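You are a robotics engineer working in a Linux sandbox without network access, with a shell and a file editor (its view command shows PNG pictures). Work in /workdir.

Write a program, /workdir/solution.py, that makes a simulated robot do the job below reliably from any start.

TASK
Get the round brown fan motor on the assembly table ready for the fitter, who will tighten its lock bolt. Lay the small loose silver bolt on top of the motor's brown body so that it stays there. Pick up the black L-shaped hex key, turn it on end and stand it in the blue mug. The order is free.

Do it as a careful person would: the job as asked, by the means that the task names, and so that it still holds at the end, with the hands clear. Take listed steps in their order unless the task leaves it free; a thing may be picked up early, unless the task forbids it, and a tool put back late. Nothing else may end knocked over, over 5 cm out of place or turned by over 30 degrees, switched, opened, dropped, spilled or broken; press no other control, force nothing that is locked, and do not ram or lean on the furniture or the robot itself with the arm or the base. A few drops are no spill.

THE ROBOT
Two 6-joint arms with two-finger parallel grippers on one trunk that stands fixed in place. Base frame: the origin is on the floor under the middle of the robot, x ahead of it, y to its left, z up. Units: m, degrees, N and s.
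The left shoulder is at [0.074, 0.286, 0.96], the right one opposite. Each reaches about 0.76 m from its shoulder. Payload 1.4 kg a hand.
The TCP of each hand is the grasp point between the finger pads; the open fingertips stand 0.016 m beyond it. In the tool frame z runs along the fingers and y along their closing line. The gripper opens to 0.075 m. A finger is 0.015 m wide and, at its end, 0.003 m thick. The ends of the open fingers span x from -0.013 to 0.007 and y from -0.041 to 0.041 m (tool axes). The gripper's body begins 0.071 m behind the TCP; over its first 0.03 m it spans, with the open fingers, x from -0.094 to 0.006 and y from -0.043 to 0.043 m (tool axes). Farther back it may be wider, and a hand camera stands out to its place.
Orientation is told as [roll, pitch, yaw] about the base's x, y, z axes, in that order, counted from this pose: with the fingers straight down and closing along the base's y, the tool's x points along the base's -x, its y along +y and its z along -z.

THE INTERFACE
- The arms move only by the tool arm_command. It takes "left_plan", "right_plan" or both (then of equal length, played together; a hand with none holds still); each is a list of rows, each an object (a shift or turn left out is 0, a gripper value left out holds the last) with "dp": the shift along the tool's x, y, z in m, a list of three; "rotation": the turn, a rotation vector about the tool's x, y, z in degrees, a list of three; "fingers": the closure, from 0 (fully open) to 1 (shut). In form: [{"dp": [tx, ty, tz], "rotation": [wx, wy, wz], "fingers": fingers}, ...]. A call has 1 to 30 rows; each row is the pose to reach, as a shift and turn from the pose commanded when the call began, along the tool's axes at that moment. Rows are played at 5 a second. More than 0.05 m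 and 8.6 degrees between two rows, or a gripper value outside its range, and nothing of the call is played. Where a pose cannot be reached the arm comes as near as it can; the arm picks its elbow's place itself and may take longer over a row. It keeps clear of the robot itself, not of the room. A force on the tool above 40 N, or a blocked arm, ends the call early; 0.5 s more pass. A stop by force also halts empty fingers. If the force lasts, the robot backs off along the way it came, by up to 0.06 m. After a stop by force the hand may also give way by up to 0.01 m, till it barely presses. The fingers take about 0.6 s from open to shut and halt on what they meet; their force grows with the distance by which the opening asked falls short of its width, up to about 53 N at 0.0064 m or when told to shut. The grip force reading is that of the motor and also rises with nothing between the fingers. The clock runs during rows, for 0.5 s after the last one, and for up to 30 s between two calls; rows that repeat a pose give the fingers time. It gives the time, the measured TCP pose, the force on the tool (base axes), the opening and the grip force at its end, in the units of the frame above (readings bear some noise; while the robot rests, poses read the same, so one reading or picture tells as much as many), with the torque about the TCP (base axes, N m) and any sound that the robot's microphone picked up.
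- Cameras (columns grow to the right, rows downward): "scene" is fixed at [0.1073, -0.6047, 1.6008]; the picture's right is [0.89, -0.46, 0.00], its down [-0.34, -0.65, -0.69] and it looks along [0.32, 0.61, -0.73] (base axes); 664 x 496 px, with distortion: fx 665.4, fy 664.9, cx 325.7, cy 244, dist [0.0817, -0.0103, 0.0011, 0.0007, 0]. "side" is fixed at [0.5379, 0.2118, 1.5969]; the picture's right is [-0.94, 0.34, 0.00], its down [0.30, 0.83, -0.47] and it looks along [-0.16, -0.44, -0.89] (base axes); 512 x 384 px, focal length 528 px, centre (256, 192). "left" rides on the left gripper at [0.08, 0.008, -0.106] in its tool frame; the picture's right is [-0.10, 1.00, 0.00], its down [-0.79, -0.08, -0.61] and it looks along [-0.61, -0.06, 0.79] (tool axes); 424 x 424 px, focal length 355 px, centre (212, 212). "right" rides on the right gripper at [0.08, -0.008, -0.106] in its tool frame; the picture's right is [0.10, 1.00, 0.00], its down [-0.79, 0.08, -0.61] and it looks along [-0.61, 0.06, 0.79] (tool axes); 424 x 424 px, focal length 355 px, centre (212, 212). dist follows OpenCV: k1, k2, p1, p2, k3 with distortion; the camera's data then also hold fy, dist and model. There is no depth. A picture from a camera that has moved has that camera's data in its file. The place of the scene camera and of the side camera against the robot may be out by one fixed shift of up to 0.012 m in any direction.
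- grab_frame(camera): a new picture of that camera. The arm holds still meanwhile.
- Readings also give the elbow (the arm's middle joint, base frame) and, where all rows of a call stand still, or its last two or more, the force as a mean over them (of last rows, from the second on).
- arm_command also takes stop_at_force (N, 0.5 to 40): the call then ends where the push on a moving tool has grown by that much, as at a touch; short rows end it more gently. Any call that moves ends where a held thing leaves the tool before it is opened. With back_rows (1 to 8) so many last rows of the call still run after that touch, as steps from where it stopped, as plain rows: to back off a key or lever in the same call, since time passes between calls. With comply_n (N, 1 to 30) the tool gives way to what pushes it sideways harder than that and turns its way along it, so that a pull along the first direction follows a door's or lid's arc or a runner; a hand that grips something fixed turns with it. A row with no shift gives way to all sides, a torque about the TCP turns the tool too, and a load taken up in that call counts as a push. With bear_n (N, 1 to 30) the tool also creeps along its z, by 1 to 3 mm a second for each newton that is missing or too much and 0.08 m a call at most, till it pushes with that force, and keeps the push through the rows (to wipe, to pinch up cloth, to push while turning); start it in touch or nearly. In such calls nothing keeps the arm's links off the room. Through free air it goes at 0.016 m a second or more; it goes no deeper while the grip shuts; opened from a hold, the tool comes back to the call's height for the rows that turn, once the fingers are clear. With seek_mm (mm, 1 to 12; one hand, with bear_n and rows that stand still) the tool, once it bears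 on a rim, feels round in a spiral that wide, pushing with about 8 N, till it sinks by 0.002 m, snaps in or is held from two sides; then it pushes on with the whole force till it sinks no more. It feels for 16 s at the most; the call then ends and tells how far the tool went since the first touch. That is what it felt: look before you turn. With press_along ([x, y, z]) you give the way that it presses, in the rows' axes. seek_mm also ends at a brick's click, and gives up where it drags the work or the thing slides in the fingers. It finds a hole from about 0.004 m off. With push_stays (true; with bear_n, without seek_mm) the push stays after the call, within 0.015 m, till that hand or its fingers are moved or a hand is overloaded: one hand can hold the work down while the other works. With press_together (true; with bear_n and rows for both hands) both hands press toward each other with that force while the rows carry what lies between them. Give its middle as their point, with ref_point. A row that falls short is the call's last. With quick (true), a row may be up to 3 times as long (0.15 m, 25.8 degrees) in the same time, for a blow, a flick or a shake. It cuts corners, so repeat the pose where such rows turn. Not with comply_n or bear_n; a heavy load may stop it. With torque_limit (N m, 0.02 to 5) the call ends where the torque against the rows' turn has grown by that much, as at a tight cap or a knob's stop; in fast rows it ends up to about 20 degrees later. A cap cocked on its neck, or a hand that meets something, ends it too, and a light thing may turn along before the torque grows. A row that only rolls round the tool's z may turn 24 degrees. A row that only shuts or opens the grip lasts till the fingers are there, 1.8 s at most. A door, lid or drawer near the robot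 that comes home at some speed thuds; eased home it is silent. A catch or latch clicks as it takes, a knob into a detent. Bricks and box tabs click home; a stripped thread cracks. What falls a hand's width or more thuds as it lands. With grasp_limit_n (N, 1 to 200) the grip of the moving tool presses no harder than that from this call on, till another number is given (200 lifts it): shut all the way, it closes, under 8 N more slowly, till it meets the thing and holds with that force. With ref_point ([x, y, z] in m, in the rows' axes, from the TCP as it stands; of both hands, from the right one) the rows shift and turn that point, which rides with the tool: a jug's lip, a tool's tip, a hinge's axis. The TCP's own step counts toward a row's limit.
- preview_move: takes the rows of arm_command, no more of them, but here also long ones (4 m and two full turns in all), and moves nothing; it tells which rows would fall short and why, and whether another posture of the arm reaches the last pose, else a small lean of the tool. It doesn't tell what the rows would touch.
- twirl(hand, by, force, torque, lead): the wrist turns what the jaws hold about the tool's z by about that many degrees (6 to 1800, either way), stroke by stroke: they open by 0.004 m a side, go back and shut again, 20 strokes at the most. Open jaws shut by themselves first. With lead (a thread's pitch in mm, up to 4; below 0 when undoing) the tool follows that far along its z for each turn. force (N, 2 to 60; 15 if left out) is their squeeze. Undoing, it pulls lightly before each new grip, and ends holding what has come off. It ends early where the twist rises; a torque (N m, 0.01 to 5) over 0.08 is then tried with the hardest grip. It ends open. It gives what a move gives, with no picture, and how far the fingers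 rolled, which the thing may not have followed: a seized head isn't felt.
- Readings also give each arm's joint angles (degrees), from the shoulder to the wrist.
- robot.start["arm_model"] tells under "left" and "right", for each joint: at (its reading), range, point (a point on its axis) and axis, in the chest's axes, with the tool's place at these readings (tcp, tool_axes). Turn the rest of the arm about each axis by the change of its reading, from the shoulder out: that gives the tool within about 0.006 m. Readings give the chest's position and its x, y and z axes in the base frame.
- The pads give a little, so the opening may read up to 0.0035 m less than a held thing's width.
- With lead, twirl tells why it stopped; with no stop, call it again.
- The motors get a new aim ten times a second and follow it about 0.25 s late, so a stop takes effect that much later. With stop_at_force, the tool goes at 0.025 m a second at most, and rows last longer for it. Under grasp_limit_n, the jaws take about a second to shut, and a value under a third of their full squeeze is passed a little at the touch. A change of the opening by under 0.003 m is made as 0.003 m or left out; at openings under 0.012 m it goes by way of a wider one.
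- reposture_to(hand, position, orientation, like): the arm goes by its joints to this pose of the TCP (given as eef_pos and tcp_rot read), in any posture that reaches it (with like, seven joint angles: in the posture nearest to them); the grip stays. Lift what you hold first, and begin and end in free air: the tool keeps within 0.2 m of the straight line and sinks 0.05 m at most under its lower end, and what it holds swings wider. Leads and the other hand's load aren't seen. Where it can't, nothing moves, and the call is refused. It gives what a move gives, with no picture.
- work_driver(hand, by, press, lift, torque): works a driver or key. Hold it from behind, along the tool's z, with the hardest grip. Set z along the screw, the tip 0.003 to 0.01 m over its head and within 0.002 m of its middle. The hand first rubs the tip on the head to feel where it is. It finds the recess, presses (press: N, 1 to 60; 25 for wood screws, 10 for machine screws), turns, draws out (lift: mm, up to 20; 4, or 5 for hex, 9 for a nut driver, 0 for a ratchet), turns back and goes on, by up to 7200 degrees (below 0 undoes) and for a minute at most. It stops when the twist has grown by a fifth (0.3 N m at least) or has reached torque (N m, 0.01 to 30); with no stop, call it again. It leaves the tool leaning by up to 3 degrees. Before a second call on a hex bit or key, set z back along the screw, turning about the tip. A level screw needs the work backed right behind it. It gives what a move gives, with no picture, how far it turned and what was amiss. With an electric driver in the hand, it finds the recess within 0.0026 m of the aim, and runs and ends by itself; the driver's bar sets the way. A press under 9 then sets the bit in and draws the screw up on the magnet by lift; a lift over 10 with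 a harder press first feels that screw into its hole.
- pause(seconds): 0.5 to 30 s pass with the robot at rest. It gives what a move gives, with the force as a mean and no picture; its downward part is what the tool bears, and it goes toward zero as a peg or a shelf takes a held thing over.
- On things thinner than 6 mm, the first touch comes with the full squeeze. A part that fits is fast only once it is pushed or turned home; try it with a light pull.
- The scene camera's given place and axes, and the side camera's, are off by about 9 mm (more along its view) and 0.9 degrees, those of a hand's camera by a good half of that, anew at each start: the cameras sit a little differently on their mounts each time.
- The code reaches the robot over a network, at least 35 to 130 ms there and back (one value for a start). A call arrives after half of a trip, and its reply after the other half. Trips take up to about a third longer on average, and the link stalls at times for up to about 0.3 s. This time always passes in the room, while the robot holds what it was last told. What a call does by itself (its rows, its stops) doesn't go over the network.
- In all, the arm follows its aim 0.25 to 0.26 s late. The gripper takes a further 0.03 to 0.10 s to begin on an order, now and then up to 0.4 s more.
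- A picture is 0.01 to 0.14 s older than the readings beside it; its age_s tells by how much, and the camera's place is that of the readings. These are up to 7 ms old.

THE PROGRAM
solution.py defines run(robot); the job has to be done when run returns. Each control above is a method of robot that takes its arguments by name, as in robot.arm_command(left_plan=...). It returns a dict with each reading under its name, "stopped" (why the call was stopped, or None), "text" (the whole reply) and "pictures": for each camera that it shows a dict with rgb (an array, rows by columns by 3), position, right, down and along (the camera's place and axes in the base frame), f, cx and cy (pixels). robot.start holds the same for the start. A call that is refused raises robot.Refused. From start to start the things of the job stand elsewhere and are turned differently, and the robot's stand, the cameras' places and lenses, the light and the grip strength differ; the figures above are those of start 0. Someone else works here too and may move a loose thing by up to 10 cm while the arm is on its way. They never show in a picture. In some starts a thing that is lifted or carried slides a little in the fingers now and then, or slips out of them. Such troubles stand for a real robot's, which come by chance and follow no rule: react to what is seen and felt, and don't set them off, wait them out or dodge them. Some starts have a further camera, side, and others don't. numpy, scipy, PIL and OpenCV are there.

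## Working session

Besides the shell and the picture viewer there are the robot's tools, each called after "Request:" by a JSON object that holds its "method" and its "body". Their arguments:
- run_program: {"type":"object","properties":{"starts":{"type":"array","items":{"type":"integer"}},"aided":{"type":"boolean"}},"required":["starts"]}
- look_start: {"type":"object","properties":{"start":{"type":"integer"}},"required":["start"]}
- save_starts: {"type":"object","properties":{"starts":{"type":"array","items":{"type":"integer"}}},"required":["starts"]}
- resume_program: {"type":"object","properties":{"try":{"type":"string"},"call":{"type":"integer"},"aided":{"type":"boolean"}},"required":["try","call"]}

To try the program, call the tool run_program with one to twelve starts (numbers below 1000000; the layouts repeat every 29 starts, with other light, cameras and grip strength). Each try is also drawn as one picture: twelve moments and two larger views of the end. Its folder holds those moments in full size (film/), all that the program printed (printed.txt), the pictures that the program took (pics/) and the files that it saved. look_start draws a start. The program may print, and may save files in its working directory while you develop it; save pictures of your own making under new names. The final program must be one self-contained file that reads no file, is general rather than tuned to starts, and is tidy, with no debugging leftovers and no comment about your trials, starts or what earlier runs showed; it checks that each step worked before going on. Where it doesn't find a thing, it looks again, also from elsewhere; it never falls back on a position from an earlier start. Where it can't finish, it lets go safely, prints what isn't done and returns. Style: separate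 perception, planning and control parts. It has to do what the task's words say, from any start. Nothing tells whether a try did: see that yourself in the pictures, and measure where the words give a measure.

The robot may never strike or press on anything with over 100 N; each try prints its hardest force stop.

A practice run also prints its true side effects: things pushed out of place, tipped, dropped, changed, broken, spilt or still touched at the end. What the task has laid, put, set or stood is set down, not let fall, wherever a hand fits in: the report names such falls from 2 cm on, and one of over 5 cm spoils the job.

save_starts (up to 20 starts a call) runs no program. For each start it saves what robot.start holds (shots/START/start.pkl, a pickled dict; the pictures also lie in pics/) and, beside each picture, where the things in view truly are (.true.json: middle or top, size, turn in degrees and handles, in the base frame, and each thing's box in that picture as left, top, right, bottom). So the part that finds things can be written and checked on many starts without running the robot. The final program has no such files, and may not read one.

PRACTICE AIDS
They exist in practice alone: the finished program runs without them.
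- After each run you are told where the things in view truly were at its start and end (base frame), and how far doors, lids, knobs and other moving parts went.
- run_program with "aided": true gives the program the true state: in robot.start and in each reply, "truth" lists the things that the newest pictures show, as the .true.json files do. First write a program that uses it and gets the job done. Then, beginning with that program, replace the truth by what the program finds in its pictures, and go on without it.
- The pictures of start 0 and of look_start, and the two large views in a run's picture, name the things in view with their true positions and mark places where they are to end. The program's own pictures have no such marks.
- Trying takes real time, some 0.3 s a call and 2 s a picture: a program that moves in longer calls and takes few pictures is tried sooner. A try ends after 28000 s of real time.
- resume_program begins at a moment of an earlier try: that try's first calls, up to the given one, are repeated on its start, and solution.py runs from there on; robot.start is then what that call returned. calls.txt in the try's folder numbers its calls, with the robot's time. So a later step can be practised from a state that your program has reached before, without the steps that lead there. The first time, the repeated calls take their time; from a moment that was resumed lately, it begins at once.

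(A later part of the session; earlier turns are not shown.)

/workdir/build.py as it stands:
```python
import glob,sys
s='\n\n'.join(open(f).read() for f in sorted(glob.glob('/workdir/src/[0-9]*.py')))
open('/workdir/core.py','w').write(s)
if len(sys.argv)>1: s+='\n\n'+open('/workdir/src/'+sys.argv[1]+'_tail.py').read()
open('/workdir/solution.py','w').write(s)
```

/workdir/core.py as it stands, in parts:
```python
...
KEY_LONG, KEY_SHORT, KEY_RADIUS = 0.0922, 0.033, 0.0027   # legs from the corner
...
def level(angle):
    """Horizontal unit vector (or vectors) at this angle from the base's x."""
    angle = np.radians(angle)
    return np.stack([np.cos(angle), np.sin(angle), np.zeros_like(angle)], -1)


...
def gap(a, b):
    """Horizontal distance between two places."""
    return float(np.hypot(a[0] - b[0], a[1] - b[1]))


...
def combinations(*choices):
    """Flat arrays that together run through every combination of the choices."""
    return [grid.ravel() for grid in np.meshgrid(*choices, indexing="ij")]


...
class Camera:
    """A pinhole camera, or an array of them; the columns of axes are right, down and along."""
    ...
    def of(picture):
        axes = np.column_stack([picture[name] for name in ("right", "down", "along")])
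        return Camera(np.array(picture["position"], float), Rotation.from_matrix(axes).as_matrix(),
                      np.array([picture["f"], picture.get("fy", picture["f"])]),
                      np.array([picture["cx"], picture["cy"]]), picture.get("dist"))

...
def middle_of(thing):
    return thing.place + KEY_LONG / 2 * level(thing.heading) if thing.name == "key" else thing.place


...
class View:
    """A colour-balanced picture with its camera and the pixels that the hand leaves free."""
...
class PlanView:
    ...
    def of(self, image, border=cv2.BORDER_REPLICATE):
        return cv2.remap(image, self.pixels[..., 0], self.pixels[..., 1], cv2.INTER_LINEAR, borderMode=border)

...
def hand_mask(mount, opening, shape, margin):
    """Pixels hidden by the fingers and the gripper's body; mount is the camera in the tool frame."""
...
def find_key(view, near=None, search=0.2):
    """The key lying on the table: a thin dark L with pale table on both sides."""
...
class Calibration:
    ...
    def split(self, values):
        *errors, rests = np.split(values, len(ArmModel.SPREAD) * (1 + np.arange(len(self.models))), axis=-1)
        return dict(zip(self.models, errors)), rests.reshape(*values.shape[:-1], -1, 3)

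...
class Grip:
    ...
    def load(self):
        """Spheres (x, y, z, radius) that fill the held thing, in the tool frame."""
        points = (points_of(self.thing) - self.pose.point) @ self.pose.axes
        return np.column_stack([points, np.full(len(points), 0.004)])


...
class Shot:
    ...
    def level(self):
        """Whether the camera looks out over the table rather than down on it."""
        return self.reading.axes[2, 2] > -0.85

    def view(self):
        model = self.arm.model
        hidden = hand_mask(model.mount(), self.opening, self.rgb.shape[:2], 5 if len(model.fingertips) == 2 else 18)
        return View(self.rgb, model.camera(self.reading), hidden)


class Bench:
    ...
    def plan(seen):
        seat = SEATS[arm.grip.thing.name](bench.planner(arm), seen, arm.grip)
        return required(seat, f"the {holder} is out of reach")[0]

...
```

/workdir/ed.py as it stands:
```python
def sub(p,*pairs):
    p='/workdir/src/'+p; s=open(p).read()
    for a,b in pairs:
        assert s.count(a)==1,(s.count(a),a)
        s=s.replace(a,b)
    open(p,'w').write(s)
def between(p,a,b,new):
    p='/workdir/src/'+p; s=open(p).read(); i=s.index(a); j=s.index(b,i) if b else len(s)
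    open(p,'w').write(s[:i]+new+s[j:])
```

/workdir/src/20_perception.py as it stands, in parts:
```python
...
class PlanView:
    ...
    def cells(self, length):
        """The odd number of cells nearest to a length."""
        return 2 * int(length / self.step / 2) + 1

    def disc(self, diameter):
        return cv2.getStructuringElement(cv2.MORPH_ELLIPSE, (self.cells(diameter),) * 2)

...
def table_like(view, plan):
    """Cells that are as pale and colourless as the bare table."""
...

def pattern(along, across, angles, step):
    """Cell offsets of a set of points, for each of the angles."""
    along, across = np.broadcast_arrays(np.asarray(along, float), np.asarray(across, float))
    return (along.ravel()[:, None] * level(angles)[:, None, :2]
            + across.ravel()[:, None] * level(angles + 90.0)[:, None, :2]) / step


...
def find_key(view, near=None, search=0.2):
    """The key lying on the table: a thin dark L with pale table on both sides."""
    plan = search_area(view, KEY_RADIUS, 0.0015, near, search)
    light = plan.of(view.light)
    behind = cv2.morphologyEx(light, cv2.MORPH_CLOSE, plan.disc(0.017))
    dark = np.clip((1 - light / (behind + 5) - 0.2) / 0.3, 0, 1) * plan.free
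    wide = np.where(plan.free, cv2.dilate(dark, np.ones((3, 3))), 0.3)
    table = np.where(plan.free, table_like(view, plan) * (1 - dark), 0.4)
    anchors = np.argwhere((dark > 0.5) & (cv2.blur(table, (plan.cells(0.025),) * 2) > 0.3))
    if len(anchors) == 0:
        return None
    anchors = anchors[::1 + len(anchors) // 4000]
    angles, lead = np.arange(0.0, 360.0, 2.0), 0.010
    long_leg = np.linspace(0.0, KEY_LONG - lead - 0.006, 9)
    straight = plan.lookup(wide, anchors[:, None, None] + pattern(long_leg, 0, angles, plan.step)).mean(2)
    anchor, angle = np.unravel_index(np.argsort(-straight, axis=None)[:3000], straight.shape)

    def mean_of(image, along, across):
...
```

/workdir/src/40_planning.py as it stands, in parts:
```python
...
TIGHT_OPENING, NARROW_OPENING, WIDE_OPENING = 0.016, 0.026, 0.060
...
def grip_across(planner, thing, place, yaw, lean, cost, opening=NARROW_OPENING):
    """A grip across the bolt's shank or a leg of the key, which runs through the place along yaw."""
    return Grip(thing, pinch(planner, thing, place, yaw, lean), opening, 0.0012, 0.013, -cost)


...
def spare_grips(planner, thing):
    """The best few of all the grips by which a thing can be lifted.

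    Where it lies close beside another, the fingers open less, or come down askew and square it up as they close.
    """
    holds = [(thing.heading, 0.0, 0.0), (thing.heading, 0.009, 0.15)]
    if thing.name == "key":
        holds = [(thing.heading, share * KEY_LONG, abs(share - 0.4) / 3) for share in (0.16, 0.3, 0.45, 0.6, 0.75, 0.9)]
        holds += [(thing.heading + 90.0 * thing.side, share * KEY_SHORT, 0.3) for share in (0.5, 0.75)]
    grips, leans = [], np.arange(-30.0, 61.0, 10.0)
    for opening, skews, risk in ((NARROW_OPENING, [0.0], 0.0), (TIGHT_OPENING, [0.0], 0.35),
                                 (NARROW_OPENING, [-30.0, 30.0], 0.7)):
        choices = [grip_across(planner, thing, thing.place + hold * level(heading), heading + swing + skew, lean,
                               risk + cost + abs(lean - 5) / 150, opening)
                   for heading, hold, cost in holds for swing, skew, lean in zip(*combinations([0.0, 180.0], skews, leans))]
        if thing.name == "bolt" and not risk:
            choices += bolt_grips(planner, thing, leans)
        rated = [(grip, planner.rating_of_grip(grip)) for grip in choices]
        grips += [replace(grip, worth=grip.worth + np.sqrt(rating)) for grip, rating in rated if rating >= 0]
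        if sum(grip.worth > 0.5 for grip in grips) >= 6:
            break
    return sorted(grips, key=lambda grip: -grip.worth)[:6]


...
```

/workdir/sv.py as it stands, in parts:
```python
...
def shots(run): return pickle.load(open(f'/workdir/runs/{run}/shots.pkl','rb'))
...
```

```bash
cd /workdir && cat > e.py <<'EOF'
from ed import *
sub("src/40_planning.py",
("""    grips, leans = [], np.arange(-30.0, 61.0, 10.0)
    for opening, skews, risk in ((NARROW_OPENING, [0.0], 0.0), (TIGHT_OPENING, [0.0], 0.35),
                                 (NARROW_OPENING, [-30.0, 30.0], 0.7)):
        choices = [grip_across(planner, thing, thing.place + hold * level(heading), heading + swing + skew, lean,
                               risk + cost + abs(lean - 5) / 150, opening)
                   for heading, hold, cost in holds for swing, skew, lean in zip(*combinations([0.0, 180.0], skews, leans))]
""",
"""    grips, leans = [], np.arange(-30.0, 61.0, 10.0)
    for opening, swings, risk in ((NARROW_OPENING, [0.0, 180.0], 0.0), (TIGHT_OPENING, [0.0, 180.0], 0.35),
                                  (NARROW_OPENING, [-30.0, 30.0, 150.0, 210.0], 0.7)):
        choices = [grip_across(planner, thing, thing.place + hold * level(heading), heading + swing, lean,
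                               risk + cost + abs(lean - 5) / 150, opening)
                   for heading, hold, cost in holds for swing, lean in zip(*combinations(swings, leans))]
"""))
EOF
python3 e.py && python3 build.py dev && awk 'length>120 {print FILENAME": "FNR}' src/[0-9]*.py; cat pm.py; python3 pm.py 024_start1016 3 1.0 074_right 076_right 079_right
```

```text
"pm.py run ncols scale names...: montage of a try's own pictures"
import sys,lib,cv2,glob
from PIL import Image
import numpy as np
ims=[]
for n in sys.argv[4:]:
    for f in sorted(glob.glob(f'runs/{sys.argv[1]}/pics/{n}*.png')):
        im=cv2.resize(np.array(Image.open(f).convert('RGB')),(int(424*float(sys.argv[3])),)*2,interpolation=cv2.INTER_AREA); cv2.putText(im,f.split('/')[-1][:-4],(3,14),0,.5,(255,255,0),1); ims.append(im)
lib.mont(ims,int(sys.argv[2]),'view/a.png')Traceback (most recent call last):
  File "/workdir/e.py", line 2, in <module>
    sub("src/40_planning.py",
    ~~~^^^^^^^^^^^^^^^^^^^^^^
    ("""    grips, leans = [], np.arange(-30.0, 61.0, 10.0)
    ^^^^^^^^^^^^^^^^^^^^^^^^^^^^^^^^^^^^^^^^^^^^^^^^^^^^^^^
    ...<11 lines>...
                       for heading, hold, cost in holds for swing, lean in zip(*combinations(swings, leans))]
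                       ^^^^^^^^^^^^^^^^^^^^^^^^^^^^^^^^^^^^^^^^^^^^^^^^^^^^^^^^^^^^^^^^^^^^^^^^^^^^^^^^^^^^^^
    """))
    ^^^^^
  File "/workdir/ed.py", line 2, in sub
    p='/workdir/src/'+p; s=open(p).read()
                           ~~~~^^^
FileNotFoundError: [Errno 2] No such file or directory: '/workdir/src/src/40_planning.py'
```

```bash
cd /workdir && sed -i 's#sub("src/40#sub("40#' e.py && python3 e.py && python3 build.py dev && awk 'length>120 {print FILENAME": "FNR}' src/[0-9]*.py; ls runs/024_start1016/; cat sv.py
```

```text
calls.txt
film
film.png
pics
printed.txt
solution.py
"sv.py ncols scale filter runs... : montage of kept shots with found marks"
import sys,pickle,lib,cv2,re
from core import *
def shots(run): return pickle.load(open(f'/workdir/runs/{run}/shots.pkl','rb'))
def view(d): return View(d['rgb'],Camera(*d['cam']),hand_mask(Camera(*d['mount']),d['opening'],(424,424),5))
def draw(im,cam,name,place,h):
    if name=='bolt': P=bolt_outline(cam,place,h)[0]
    elif name=='key': P=place+np.linspace(0,KEY_LONG,8)[:,None]*level(h)
    elif name in('motor','bolt_on_motor'): P=np.r_[ring(.0718,.032,24),ring(.008,.115,8)]+place
    else: P=np.r_[ring(RIM_RADIUS,RIM_HEIGHT,24),ring(.039,.002,12)]+place
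    for u in cam.project(P): cv2.circle(im,tuple(np.rint(u).astype(int)),1,(255,0,0) if name in('key','bolt') else (0,255,0),-1)
if __name__=='__main__':
    ims=[]; sc=float(sys.argv[2])
    for run in sys.argv[4:]:
        for d in shots(run):
            if not re.search(sys.argv[3],d['name']+str(d['i'])): continue
            im=d['rgb'].copy()
            if d['found']: draw(im,Camera(*d['cam']),d['name'],*d['found'][:2])
            im=cv2.resize(im,None,fx=sc,fy=sc,interpolation=cv2.INTER_AREA)
            cv2.putText(im,f"{run.split('start')[1]}:{d['i']} {d['name'][:6]} {d.get('evidence',d['found'][2] if d['found'] else 0):.2f}",(3,14),0,.5,(255,255,0),1); ims.append(im)
    lib.mont(ims,int(sys.argv[1]),'/workdir/view/a.png')
```

View /workdir/view/a.png

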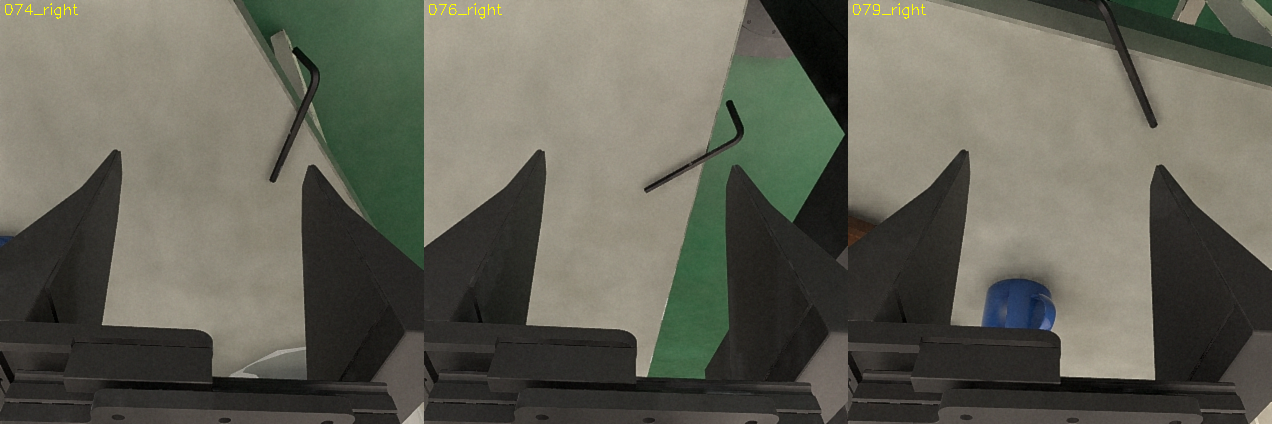

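```bash
cd /workdir && ls -t *.py | head -40 | tr '\n' ' '; echo; for f in $(ls -t *.py | head -30); do head -1 $f | grep -q '^"' && echo "$f: $(head -1 $f)"; done; cat runs/024_start1016/pics/074_right.json; ls runs | sed 's/_start.*//' | uniq -c | tr '\n' ' '; cat src/dev_tail.py
```

```text
solution.py core.py e.py pl4.py cov4.py cov2.py hd.py c1022.py mv.py pm.py unused.py bt4.py bt.py bt2.py bt3.py bset.py bd.py kb.py core_old.py carry.py tt.py slips.py rel.py cd3.py cd5.py cd4.py replay.py cal.py d1.py cd2.py pnp.py cd1.py d2.py mf.py zc.py ev2.py ev.py fe.py kc.py zb.py 
solution.py: """Lay the loose bolt on the fan motor and stand the hex key in the blue mug.
core.py: """Lay the loose bolt on the fan motor and stand the hex key in the blue mug.
cov4.py: "coverage with mover-like shifts down to zero clearance; usage: a b"
hd.py: "handle detection on logged shots"
mv.py: "mover statistics from the truth in logs"
pm.py: "pm.py run ncols scale names...: montage of a try's own pictures"
bset.py: "bolt finder test set: (tag, view-maker args, true place or None)"
kb.py: "follow_key, old against new"
core_old.py: """Lay the loose bolt on the fan motor and stand the hex key in the blue mug.
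carry.py: "how near the table's edge loads are carried"
tt.py: "tote cells against the truth"
slips.py: "all slip-outs: height, and how far the thing went"
rel.py: "joint readings round the release at the mug"
cd3.py: "online calibration replayed, against the truth fit"
cd5.py: "truth fit with the usual-pose residual"
cd4.py: "other error models against the truth"
replay.py: "offline replay of the survey; post.pkl = post/tote with the calibration pinned to the truth"
cal.py: "cal.py run hand: refit the arm model offline, with and without the true places"
{"position": [0.2105, -0.138, 0.996], "right": [-0.8182, 0.5745, -0.023], "down": [0.3509, 0.5306, 0.7716], "along": [0.4555, 0.6233, -0.6357], "f": 354.6, "cx": 212.0, "cy": 212.0, "age_s": 0.023}      1 003       2 004       2 005       1 006       1 007       1 008       4 009       6 010       1 011      10 012      10 013       9 014       8 015       8 016      12 017      12 018      10 019      10 020      10 021      12 022      12 023      12 024       3 025 import sys, time, pickle; sys.path.insert(0,'/workdir')
import dev
_run=run; _T={}; _R=[None]; _shots=[]
def _true(T):
    for t in T or []:
        if 'centre' not in t: continue
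        n=t['name']; c=np.array(t['centre']); y=t['yaw']
        if n=='fan motor': _T['motor']=(c*[1,1,0]+UP*.78,None,t)
        if n=='enamel mug': _T['mug']=((c-0.016*level(y))*[1,1,0]+UP*.78,y,t)
        if n=='hex key': _T['key']=(c+.0447*level(y)-.0152*level(y+90),y+180,t)
        if n=='mounting bolt': _T['bolt']=(c,y,t)
_f=open('trace.txt','w')
def _p(*a): print(len(_R[0].log)-1,*a,file=_f,flush=True)
def _ps(p): return f'({p.point[0]:.3f} {p.point[1]:.3f} {p.point[2]:.3f} y{p.yaw:.0f} l{p.lean:.0f})'
def _ts(t):
    if t is None: return 'None'
    s=f'{t.place.round(3)} h{t.heading or 0:.0f} s{t.score:.2f}'
    if t.name in _T: s+=f' err{((t.place-_T[t.name][0])*1e3).round(0)}'
    return s
def _wrap(o,n,f):
    g=getattr(o,n) if not isinstance(o,dict) else o[n]
    def w(*a,**k):
        r=g(*a,**k); _true(_R[0].log[-1][2].get('truth')); f(r,*a,**k); return r
    if isinstance(o,dict): o[n]=w
    else: setattr(o,n,w)
def _gl(r,b,arm,name,near,search):
    _p('glance',arm.hand,name,_ts(r),_ps(arm.pose),f'mis{b.calibration.misfit:.0f} n{len(b.calibration.rests)} t{len(arm.model.fingertips)}')
    _keep(b.last_shot,name,r,near)
def _keep(s,name,r,near=None):
    c=s.arm.model; cam=c.camera(s.reading); m=c.mount()
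    _shots.append(dict(i=len(_R[0].log)-1,name=name,rgb=s.rgb,cam=(cam.position,cam.axes,cam.focal,cam.centre),mount=(m.position,m.axes,m.focal,m.centre),opening=s.opening,near=near,found=r and (r.place,r.heading,r.score),hand=s.arm.hand,read=(s.reading.point,s.reading.axes),truth={k:v[:2] for k,v in _T.items()}))
_wrap(Bench,'glance',_gl)
_cf=Bench.confirm
def _cf2(b,arm,name):
    t=b.things[name]; r=None
    try: r=_cf(b,arm,name); return r
    finally:
        _true(_R[0].log[-1][2].get('truth'))
        _p('confirm',name,_ts(r),'shift',r and ((r.place-t.place)*1e3).round(1)); _keep(b.last_shot,name,r,(t.place,t.heading,t.side)); _shots[-1]['confirm']=1
Bench.confirm=_cf2
def _sv(r,b):
    _p('survey',*[f'\n     {n} {_ts(t)}' for n,t in b.things.items()],'tote',len(b.tote),b.tote[:,1].max() if len(b.tote) else '')
    for s in b.survey_shots: _keep(s,'survey',None)
_wrap(Bench,'survey',_sv)
_wrap(Bench,'map_furniture',lambda r,b:_p('post',_ts(b.things.get('post'))))
_wrap(Arm,'move',lambda r,arm,g,**k:np.linalg.norm(arm.pose.point-g.point)>.022 and _p('MISS',arm.hand,_ps(g),_ps(arm.pose)))
_last=[None]
_wrap(Arm,'lower_to',lambda r,arm,p,h:(_last.__setitem__(0,p),_p('lower',_ps(p),'miss',((arm.pose.point-p.point)*1e3).round(1))))
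def _fd(r,arm,floor,**k):
    _p('feel',r,'miss',((arm.pose.point-_last[0].point)*1e3).round(1),'F',arm.force,'w',arm.opening)
    if EXTRA and arm.grip and r: rgb,rd=arm.picture(); _keep(Shot(arm,rgb,rd,arm.opening),'feel',None); _true(_R[0].log[-1][2].get('truth')); _p('   held',_tr(arm.grip.thing.name))
_wrap(Arm,'feel_down',_fd)
def _co(r,arm,g):
    _p('closed',arm.hand,g.thing.name,arm.opening,'rev',int(np.linalg.norm(g.load[0,:3])<.04),'worth',round(g.worth,2),_ps(g.pose))
_wrap(Arm,'close_on',_co)
def _tr(n): t=_T.get(n); return '' if t is None else [t[2].get(k) for k in('centre','yaw','tilt','foot_top_z')]
for _c in CHORES: _wrap(_c,'evidence',lambda r,v,t,_n=_c.evidence.__name__:(_p(_n,round(r,2),_tr(_n[:_n.index('_')])),_shots[-1].update(name=_n,evidence=r)))
_wrap(globals(),'lay_on_table',lambda r,b,a,p,s:_p('laid on table',s.name,_ps(p)))
def _init(s,*a): Exception.__init__(s,*a); _p('SETBACK',*a)
Setback.__init__=_init
_wrap(globals(),'straddle',lambda r,b,a,g:_p('along',round(float((a.pose.point-grip_like(g,b.planner(a),b.things[g.thing.name]).pose.point)@level(r.pose.yaw))*1e3,1),g.thing.name))
def _bw(r,view,ends):
    bar=np.linspace(*ends,60); bar=bar[bar[:,2]<TABLE_Z+MUG_HEIGHT-.012]; st=bar+np.array([-.01,0,.01])[:,None,None]*view.camera.axes[:,0]
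    f=view.at(view.free,st); _p('wall',r,f.sum(1).round(),((view.at(view.colour[...,2]-view.colour[...,0],st)>20)*f).sum(1).round(),_tr('key'))
_wrap(globals(),'behind_mug_wall',_bw)
EXTRA=False
def run(robot):
    _R[0]=dev.Rec(robot); _true(robot.start.get('truth')); t0=time.process_time()
    try: _run(_R[0])
    finally:
        _p('cpu',round(time.process_time()-t0)); pickle.dump(_shots,open('shots.pkl','wb'))
        for n,k,o in _R[0].log[1:]:
            if k.get('camera') in('left','right'): o['pictures']={}
        _R[0].save()
```

```bash
cd /workdir && cat slips.py carry.py; export OMP_NUM_THREADS=1; timeout 500 python3 slips.py | tail -50; cat runs/024_start1016/printed.txt; sed -n 40,80p runs/024_start1016/calls.txt | cut -c1-170
```

```text
"all slip-outs: height, and how far the thing went"
import pickle,glob,numpy as np,sys
from multiprocessing import Pool
def one(d):
    try: log=pickle.load(open(d+'/log.pkl','rb'))
    except Exception: return []
    out=[]
    def T(i,step):
        while 0<=i<len(log):
            r={t['name']:t for t in log[i][2].get('truth') or [] if 'centre' in t}
            yield i,r; i+=step
    for i,(n,k,o) in enumerate(log):
        if 'left the tool' in (o.get('stopped') or ''):
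            h='left' if 'left_plan' in k else 'right'; p=np.array(o[h+'_eef_pos'])
            j=max(j for j in range(i) if h+'_gripper_width' in log[j][2]); w=log[j][2][h+'_gripper_width']; name='hex key' if w<.006 else 'mounting bolt'
            c=max(j for j in range(i) if (log[j][1].get(h+'_plan') or [{}])[0].get('fingers')==1.0)
            b=next((r[name] for _,r in T(i-1,-1) if name in r),None); a=next((r[name] for _,r in T(i+1,1) if name in r),None)
            if a and b:
                pb=np.array(log[j][2][h+'_eef_pos']); start=np.array(b['centre'])+p-pb
                out.append(f"{d[5:]} {i} {name[:3]} w{w} F{log[j][2][h+'_finger_force']} dt{o['time']-log[c][2]['time']:.1f} calls{i-c} tcp {p.round(2)} rot{np.round(o[h+'_tcp_rot'])} h{(start[2]-.78)*1e3:.0f} went {((np.array(a['centre'])-start)[:2]*1e3).round()} z{a['centre'][2]}")
    return out
if __name__=='__main__':
    with Pool(2) as p:
        for r in p.map(one,sorted(glob.glob('runs/0*'))):
            for l in r: print(l)
"how near the table's edge loads are carried"
import pickle,glob,numpy as np,sys,lib
from multiprocessing import Pool
PT=pickle.load(open('post.pkl','rb'))
def one(d):
    log=pickle.load(open(d+'/log.pkl','rb')); l=int(d.split('start')[1])%29; edge=max(PT[l][0][0],.553)-.29; out=[]; cur=None
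    for i,(n,k,o) in enumerate(log):
        for h in('left','right'):
            r=k.get(h+'_plan')
            if not r: continue
            p=np.array(o[h+'_eef_pos'])
            if r[0].get('fingers')==1.0: cur=[o[h+'_gripper_width'],p[0]-edge,9,0]
            elif 'fingers' in r[0] and cur: out.append(f"{'k' if cur[0]<.006 else 'b'}{cur[1]*100:.0f}>{cur[2]*100:.0f}/z{cur[3]*100:.0f}"); cur=None
            elif cur: cur[2]=min(cur[2],p[0]-edge); cur[3]=max(cur[3],p[2]-.78)
    return l,d[5:],*out
if __name__=='__main__':
    with Pool(2) as p: R=p.map(one,sorted(sum((glob.glob(f'runs/{a}_*') for a in sys.argv[1:]),[])))
    seen=set()
    for r in sorted(R):
        if r[0] not in seen: print(*r)
        seen.add(r[0])
010_start26 30 hex w0.0044 F51.1 dt2.4 calls1 tcp [0.49 0.11 0.84] rot[  0.   6. -89.] h42 went [-2. -3.] z0.782
016_start174 32 hex w0.0043 F52.7 dt3.4 calls2 tcp [ 0.45 -0.05  0.94] rot[ -4. -16.   3.] h137 went [ 92. 115.] z0.782
016_start179 33 hex w0.0043 F59.4 dt4.9 calls3 tcp [0.5  0.04 0.89] rot[  2. -35.  53.] h95 went [-115.   58.] z0.782
016_start179 67 hex w0.0048 F58.7 dt2.1 calls1 tcp [0.42 0.07 0.84] rot[ -2.   7. -72.] h42 went [-15.  -4.] z0.782
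017_start185 32 hex w0.0043 F60.3 dt3.2 calls2 tcp [ 0.39 -0.03  0.88] rot[  3.  -4. -27.] h80 went [29. 21.] z0.782
017_start191 65 hex w0.0043 F49.7 dt1.9 calls1 tcp [0.42 0.04 0.83] rot[   0.    6. -100.] h41 went [-1. -6.] z0.782
020_start234 35 hex w0.0047 F51.8 dt4.0 calls3 tcp [0.47 0.19 0.92] rot[ -0. -28. -17.] h126 went [-7. 16.] z0.782
020_start234 65 hex w0.0044 F51.7 dt1.3 calls1 tcp [0.4  0.24 0.84] rot[ -2.  -7. -38.] h49 went [-6.  2.] z0.782
021_start266 35 hex w0.0046 F58.9 dt1.5 calls1 tcp [ 0.41 -0.02  0.83] rot[ -2.  -7. -91.] h41 went [-2.  5.] z0.782
021_start266 63 hex w0.0046 F59.1 dt3.2 calls2 tcp [ 0.4  -0.01  0.86] rot[ -0.  -8. -91.] h62 went [-436. -428.] z0.002
021_start274 70 hex w0.0048 F58.1 dt1.4 calls1 tcp [0.35 0.18 0.84] rot[  -4.    8. -139.] h52 went [-1. -3.] z0.782
022_start298 52 hex w0.0044 F56.3 dt1.4 calls1 tcp [ 0.4  -0.09  0.84] rot[ 2.  9. -8.] h43 went [-1. -0.] z0.782
023_start316 38 hex w0.0044 F51.3 dt6.8 calls4 tcp [0.53 0.13 0.9 ] rot[ -3. -30. -37.] h90 went [18. 33.] z0.782
Setback: the key is no longer where it was
Setback: the left arm was stopped: stopped in row 5 (left hand): the held thing left the tool; the commanded pose is now the measured one
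Setback: the key was not found
Setback: the key was not found
Setback: the key was not found
Setback: the key was not found
Not done: stand the hex key in the mug
40 60.5 s arm_command
41 60.6 s grab_frame
42 61.5 s arm_command
43 62.2 s arm_command
44 63.0 s arm_command
45 63.7 s arm_command
46 65.3 s arm_command
47 66.8 s arm_command
48 66.9 s grab_frame
49 68.2 s arm_command
50 70.6 s arm_command
51 71.8 s arm_command
52 72.5 s arm_command
53 74.5 s arm_command
54 76.0 s arm_command
55 80.5 s arm_command
56 81.5 s arm_command
57 85.3 s arm_command
58 85.3 s grab_frame
59 87.6 s arm_command
60 87.7 s grab_frame
61 89.6 s arm_command
62 89.7 s grab_frame
63 92.9 s arm_command
64 92.9 s grab_frame
65 94.5 s arm_command
66 97.6 s arm_command
67 97.7 s grab_frame
68 98.0 s grab_frame
69 101.8 s arm_command
70 101.8 s grab_frame
71 103.6 s arm_command
72 103.7 s grab_frame
73 105.8 s arm_command
74 105.8 s grab_frame
75 107.6 s arm_command
76 107.7 s grab_frame
77 110.2 s arm_command
78 110.3 s grab_frame
79 113.7 s arm_command
80 113.7 s grab_frame
```

```bash
cd /workdir && cat > ko.py <<'EOF'
"key finder: overhang pictures and false scores over logged shots (usage: ko.py [stride])"
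import sys,json,glob,pickle,numpy as np,lib,core
from core import *
from PIL import Image
from multiprocessing import Pool
from sv import shots,view
def pic(run,n):
    d=json.load(open(f'runs/{run}/pics/{n}.json')); rgb=np.array(Image.open(f'runs/{run}/pics/{n}.png').convert('RGB'))
    m=[s for s in shots('025_'+glob.glob('runs/025_*')[0].split('_',1)[1]) if s['hand']==n.split('_')[1]][0]['mount']
    return View(rgb,Camera.of(d),hand_mask(Camera(*m),.075,(424,424),12))
def one(run):
    out=[]
    for d in shots(run)[::int(sys.argv[1])]:
        if 'key' not in d['truth'] or d['opening']<.07: continue
        k=find_key(view(d))
        if k:
            t=d['truth']['key']; ok=gap(middle_of(k),t[0]+KEY_LONG/2*level(t[1]))<.06
            out.append((run,d['i'],ok,round(k.score,2),k.place[:2].round(2)))
    return out
if __name__=='__main__':
    for n in('074_right','076_right','079_right'):
        k=find_key(pic('024_start1016',n)); print(n,k and (k.place.round(3),round(k.heading),k.side,round(k.score,2),len(k.marks)))
    if len(sys.argv)>1:
        runs=[r[5:] for a in('021','022','023') for r in sorted(glob.glob(f'runs/{a}_*'))]
        with Pool(2) as p: R=sum(p.map(one,runs),[])
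        T=[r[3] for r in R if r[2]]; print('true',len(T),np.percentile(T,[5,10,25,50]),sum(t>.79 for t in T))
        for r in sorted((r for r in R if not r[2]),key=lambda r:-r[3])[:14]: print(r)
EOF
export OMP_NUM_THREADS=1; time python3 ko.py 1
```

```text
074_right (array([ 0.231, -0.001,  0.783]), 45, -1, 0.71, 1)
076_right None
079_right None
true 223 [0.783 0.94  1.    1.   ] 211
('021_start266', 77, False, 0.97, array([0.79, 0.39]))
('022_start292', 97, False, 0.97, array([0.74, 0.25]))
('022_start304', 103, False, 0.97, array([0.71, 0.31]))
('022_start301', 61, False, 0.96, array([0.58, 0.32]))
('021_start266', 294, False, 0.94, array([0.79, 0.39]))
('021_start274', 160, False, 0.94, array([0.66, 0.42]))
('021_start282', 116, False, 0.93, array([0.61, 0.38]))
('022_start292', 57, False, 0.93, array([0.7, 0.1]))
('022_start293', 112, False, 0.93, array([0.64, 0.21]))
('022_start299', 62, False, 0.92, array([0.69, 0.04]))
('023_start308', 99, False, 0.92, array([0.62, 0.14]))
('021_start282', 151, False, 0.91, array([0.59, 0.37]))
('022_start294', 60, False, 0.9, array([0.72, 0.29]))
('022_start297', 79, False, 0.9, array([0.67, 0.35]))
real	0m47.158s
user	1m22.415s
sys	0m4.247s
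```

```bash
cd /workdir && sed -i "s/if 'key' not in d\['truth'\] or/if 'key' not in d['truth'] or d['truth']['key'][0][2]>.795 or/" ko.py && export OMP_NUM_THREADS=1; python3 ko.py 1; python3 sv.py 3 1.0 'key77$|key294$' 021_start266
```

```text
074_right (array([ 0.231, -0.001,  0.783]), 45, -1, 0.71, 1)
076_right None
079_right None
true 221 [0.85 0.95 1.   1.  ] 211
('021_start266', 77, False, 0.97, array([0.79, 0.39]))
('021_start266', 294, False, 0.94, array([0.79, 0.39]))
('021_start271', 13, False, 0.89, array([0.79, 0.19]))
('022_start304', 54, False, 0.89, array([ 0.78, -0.19]))
('021_start266', 160, False, 0.88, array([0.8 , 0.38]))
('021_start266', 167, False, 0.87, array([0.79, 0.38]))
('022_start292', 16, False, 0.87, array([0.65, 0.2 ]))
('021_start266', 70, False, 0.86, array([0.8 , 0.37]))
('021_start266', 287, False, 0.83, array([0.8 , 0.38]))
('022_start307', 18, False, 0.82, array([0.74, 0.23]))
('021_start282', 14, False, 0.81, array([0.59, 0.22]))
('022_start305', 14, False, 0.81, array([0.54, 0.11]))
('021_start266', 42, False, 0.8, array([0.8 , 0.37]))
('022_start293', 13, False, 0.8, array([0.62, 0.09]))
```

View /workdir/view/a.png

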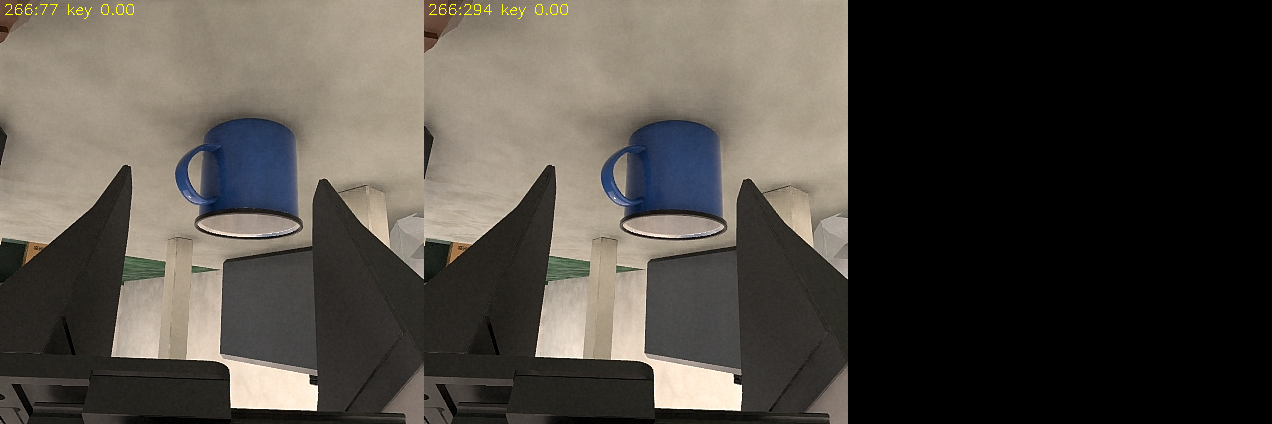

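```bash
cd /workdir && python3 - <<'EOF'
s=open('ko.py').read()
s=s.replace("        k=find_key(view(d))\n","        if d['name'] not in('key','survey') or d.get('confirm'): continue\n        k=find_key(view(d),d['near'],.16)\n")
s=s.replace("for a in('021','022','023')","for a in('016','017','019','020','021','022','023')")
open('ko.py','w').write(s)
EOF
export OMP_NUM_THREADS=1; python3 ko.py 1
cp -r src src_v6
cat > e.py <<'EOF'
from ed import *
sub("20_perception.py",
("""    table = np.where(plan.free, table_like(view, plan) * (1 - dark), 0.4)
    anchors = np.argwhere((dark > 0.5) & (cv2.blur(table, (plan.cells(0.025),) * 2) > 0.3))
""","""    table = np.where(plan.free, np.maximum(table_like(view, plan), 0.75 * off_table(view, plan)) * (1 - dark), 0.4)
    anchors = np.argwhere((dark > 0.5) & (cv2.blur(table, (plan.cells(0.025),) * 2) > 0.3))
"""),
("""def pattern(along""",'''def off_table(view, plan):
    """Cells just short of the table's near edge, over which a thing may stick out."""
    top = cv2.morphologyEx(table_like(view, plan).astype(np.uint8), cv2.MORPH_OPEN, plan.disc(0.025))
    to_edge = top.argmax(0) - np.arange(len(top))[:, None]
    painted = plan.of(np.maximum(view.blueness, view.redness)) > 0.08
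    return (to_edge > 0) & (to_edge < plan.cells(0.06)) & ~painted


def pattern(along'''))
EOF
python3 e.py; python3 build.py dev; python3 ko.py 1
```

```text
074_right (array([ 0.231, -0.001,  0.783]), 45, -1, 0.71, 1)
076_right None
079_right None
true 472 [0.7755 0.94   1.     1.    ] 446
('017_start188', 14, False, 0.89, array([ 0.78, -0.06]))
('021_start271', 13, False, 0.89, array([0.79, 0.19]))
('020_start235', 13, False, 0.83, array([0.65, 0.05]))
('016_start174', 13, False, 0.82, array([0.77, 0.08]))
('017_start189', 14, False, 0.82, array([0.53, 0.11]))
('020_start184', 14, False, 0.82, array([0.78, 0.17]))
('021_start282', 14, False, 0.81, array([0.59, 0.22]))
('022_start305', 14, False, 0.81, array([0.54, 0.11]))
('017_start191', 14, False, 0.8, array([0.78, 0.02]))
('022_start293', 13, False, 0.8, array([0.62, 0.09]))
('023_start315', 14, False, 0.8, array([0.78, 0.07]))
('019_start187', 14, False, 0.79, array([ 0.79, -0.03]))
('021_start282', 14, False, 0.79, array([ 0.79, -0.27]))
('022_start292', 14, False, 0.79, array([0.64, 0.26]))
074_right (array([ 0.224, -0.017,  0.783]), 52, -1, 0.8, 1)
076_right (array([ 0.23 , -0.011,  0.783]), 47, -1, 0.91, 2)
079_right (array([0.227, 0.002, 0.783]), 43, -1, 0.71, 1)
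true 472 [0.7755 0.94   1.     1.    ] 446
('017_start188', 14, False, 0.89, array([ 0.78, -0.06]))
('021_start271', 13, False, 0.89, array([0.79, 0.19]))
('020_start235', 13, False, 0.83, array([0.65, 0.05]))
('016_start174', 13, False, 0.82, array([0.77, 0.08]))
('017_start189', 14, False, 0.82, array([0.53, 0.11]))
('020_start184', 14, False, 0.82, array([0.78, 0.17]))
('021_start282', 14, False, 0.81, array([0.59, 0.22]))
('022_start305', 14, False, 0.81, array([0.54, 0.11]))
('017_start191', 14, False, 0.8, array([0.78, 0.02]))
('022_start293', 13, False, 0.8, array([0.62, 0.09]))
('023_start315', 14, False, 0.8, array([0.78, 0.07]))
('019_start187', 14, False, 0.79, array([ 0.79, -0.03]))
('021_start282', 14, False, 0.79, array([ 0.79, -0.27]))
('022_start292', 14, False, 0.79, array([0.64, 0.26]))
```

```bash
cd /workdir; cat dev.py; cat runs/024_start1022/printed.txt; awk '{print $1,$2,substr($4,1,4)}' runs/024_start1022/calls.txt | sed -n 1,60p | tr '\n' ';'; ls runs/024_start1022/pics | grep png | tr '\n' ' '; ls runs/024_start1016/pics | grep png | head -30| tr '\n' ' '
```

```text
from lib import *
class Rec:
    "wraps the robot and records every reply"
    def __init__(s,robot): s.r=robot; s.log=[('start',{},robot.start)]; s.start=robot.start; s.Refused=robot.Refused
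    def __getattr__(s,n):
        f=getattr(s.r,n)
        def g(**k):
            o=f(**k); s.log.append((n,k,o)); return o
        return g
    def save(s): pickle.dump(s.log,open('log.pkl','wb'))
class Arm:
    def __init__(s,robot,hand): s.r=robot; s.h=hand; s.o=robot.start; s.kin=Kin(robot.start,hand)
    @property
    def p(s): return np.array(s.o[s.h+'_eef_pos'])
    @property
    def R(s): return rot_from_reading(s.o[s.h+'_tcp_rot'])
    def move(s,p,R=None,fingers=None,step=0.04,**kw):
        p0,Rm=s.p,s.R; R=Rm if R is None else R
        d=Rm.T@(np.array(p)-p0); w=np.degrees(Rot.from_matrix(Rm.T@R).as_rotvec())
        n=int(max(np.ceil(np.linalg.norm(d)/step),np.ceil(np.linalg.norm(w)/7),1))
        rows=[{'dp':list(map(float,d*(i+1)/n)),'rotation':list(map(float,w*(i+1)/n))} for i in range(n)]
        if fingers is not None: rows[0]['fingers']=fingers
        s.o=s.r.arm_command(**{s.h+'_plan':rows},**kw)
        print(s.h,'t',s.o['time'],'err mm',((s.p-p)*1000).round(1),'deg',np.degrees(Rot.from_matrix(s.R@R.T).as_rotvec()).round(1),'F',s.o[s.h+'_force'],s.o['stopped'],list(s.o.get('pictures',{})))
        return s.o
Setback: the key is no longer where it was
Setback: no way to take the key to the mug
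Setback: no way to take the key to the mug
Setback: no way to take the key to the mug
Setback: no way to take the key to the mug
Setback: no way to take the key to the mug
Setback: no way to take the key to the mug
Setback: no way to take the key to the mug
Setback: no way to take the key to the mug
Setback: no way to take the key to the mug
Setback: no way to take the key to the mug
Setback: no way to take the key to the mug
Setback: no way to take the key to the mug
Setback: no way to take the key to the mug
Not done: stand the hex key in the mug
1 4.6 arm_;2 6.5 arm_;3 6.6 grab;4 8.6 arm_;5 8.7 grab;6 11.3 arm_;7 11.4 grab;8 13.9 arm_;9 14.0 grab;10 18.0 arm_;11 20.4 arm_;12 20.5 grab;13 22.8 arm_;14 22.9 grab;15 30.9 arm_;16 33.6 arm_;17 35.2 arm_;18 35.2 grab;19 37.0 arm_;20 37.1 grab;21 40.7 arm_;22 40.8 grab;23 42.9 arm_;24 43.9 arm_;25 45.2 arm_;26 45.2 grab;27 46.7 arm_;28 47.7 arm_;29 49.7 arm_;30 51.9 arm_;31 55.6 arm_;32 55.6 grab;33 57.5 arm_;34 57.5 grab;35 63.4 arm_;36 68.0 arm_;37 68.1 grab;38 70.0 arm_;39 70.1 grab;40 74.0 arm_;41 74.0 grab;42 75.9 arm_;43 75.9 grab;44 78.8 arm_;45 78.8 grab;46 80.8 arm_;47 80.8 grab;48 84.9 arm_;49 85.0 grab;50 86.8 arm_;51 86.9 grab;52 91.0 arm_;53 91.0 grab;54 92.9 arm_;55 93.0 grab;56 95.8 arm_;57 95.9 grab;58 97.7 arm_;59 97.8 grab;60 101.9 arm_;000_left.png 000_right.png 000_scene.png 000_side.png 004_left.png 006_left.png 008_left.png 011_left.png 015_right.png 017_right.png 022_left.png 025_left.png 027_left.png 032_left.png 040_left.png 042_left.png 046_right.png 049_right.png 051_right.png 054_right.png 056_right.png 058_right.png 061_right.png 063_right.png 066_right.png 068_right.png 070_right.png 073_right.png 075_right.png 078_right.png 080_right.png 083_right.png 085_right.png 087_right.png 090_right.png 092_right.png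 094_right.png 097_right.png 099_right.png 101_right.png 104_right.png 106_right.png 108_right.png 111_right.png 113_right.png 115_right.png 118_right.png 120_right.png 122_right.png 124_right.png 127_right.png 129_right.png 132_right.png 136_right.png 144_right.png 148_right.png 152_right.png 165_right.png 167_right.png 169_right.png 172_right.png 174_right.png 176_right.png 178_right.png 181_right.png 183_right.png 185_right.png 187_right.png 190_right.png 192_right.png 194_right.png 196_right.png 198_right.png 201_right.png 203_right.png 205_right.png 207_right.png 209_right.png 212_right.png 214_right.png 216_right.png 218_right.png 220_right.png 222_right.png 225_right.png 227_right.png 229_right.png 231_right.png 233_right.png 235_right.png 238_right.png 240_right.png 242_right.png 244_right.png 246_right.png 248_right.png 251_right.png 253_right.png 255_right.png 257_right.png 000_left.png 000_right.png 000_scene.png 000_side.png 004_left.png 006_left.png 008_left.png 011_left.png 015_right.png 017_right.png 024_left.png 026_left.png 029_left.png 033_left.png 041_left.png 043_left.png 046_left.png 050_left.png 058_left.png 071_right.png 074_right.png 076_right.png 079_right.png 082_scene.png 083_side.png 085_right.png 088_right.png 090_right.png 092_right.png 095_right.png 
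```

Request:
{"method": "save_starts", "body": {"starts": [1016,1022]}}

```text
shots/1016: start.pkl, pics/000_scene.true.json, pics/000_right.true.json, pics/000_left.true.json, pics/000_side.true.json
shots/1022: start.pkl, pics/000_scene.true.json, pics/000_right.true.json, pics/000_left.true.json, pics/000_side.true.json
```

```bash
cd /workdir && cat build.py; cat > src/res_tail.py <<'EOF'
exec(open('/workdir/src/dev_tail.py').read())
_run2=run
def run(robot):
    st=pickle.load(open('/workdir/shots/%s/start.pkl'%open('/workdir/res.txt').read().strip(),'rb'))
    now=dict(robot.pause(seconds=0.5)); now['arm_model']=st['arm_model']; now.setdefault('chest position',st['chest position'])
    now['pictures']={c:robot.grab_frame(camera=c)['pictures'][c] for c in st['pictures']}
    class P:
        start=now
        def __getattr__(s,n): return getattr(robot,n)
    _run2(P())
EOF
echo 1022 > res.txt; python3 build.py res; tail -3 solution.py
```

```text
import glob,sys
s='\n\n'.join(open(f).read() for f in sorted(glob.glob('/workdir/src/[0-9]*.py')))
open('/workdir/core.py','w').write(s)
if len(sys.argv)>1: s+='\n\n'+open('/workdir/src/'+sys.argv[1]+'_tail.py').read()
open('/workdir/solution.py','w').write(s)
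        start=now
        def __getattr__(s,n): return getattr(robot,n)
    _run2(P())
```

Request:
{"method": "resume_program", "body": {"try": "024_start1022", "call": 30, "aided": true}}

```text
start 1022: the program ran to its end; ended at 228 s after 139 calls; force stops 0; side effects: none; picture: runs/027_start1022/film.png
truly, at the start (base frame, m): mounting bolt middle [0.394, -0.294, 0.784], turned 140.0 degrees; fan motor middle [0.577, -0.017, 0.837], turned -135.0 degrees; hex key middle [0.44, 0.052, 0.782], turned -92.0 degrees; mug top [0.545, 0.18, 0.784], turned 9.0 degrees; enamel mug middle [0.56, 0.182, 0.82], turned 9.0 degrees
truly, at the end (base frame, m): mounting bolt middle [0.555, -0.027, 0.839], turned 119.0 degrees; fan motor middle [0.577, -0.017, 0.837], turned -135.0 degrees; hex key middle [0.558, 0.197, 0.83], turned -123.0 degrees; mug top [0.545, 0.18, 0.784], turned 9.0 degrees; bale of parts middle [0.566, 0.517, 0.871], turned -93.0 degrees; parts tote middle [0.537, -0.713, 0.85], turned -91.0 degrees
```

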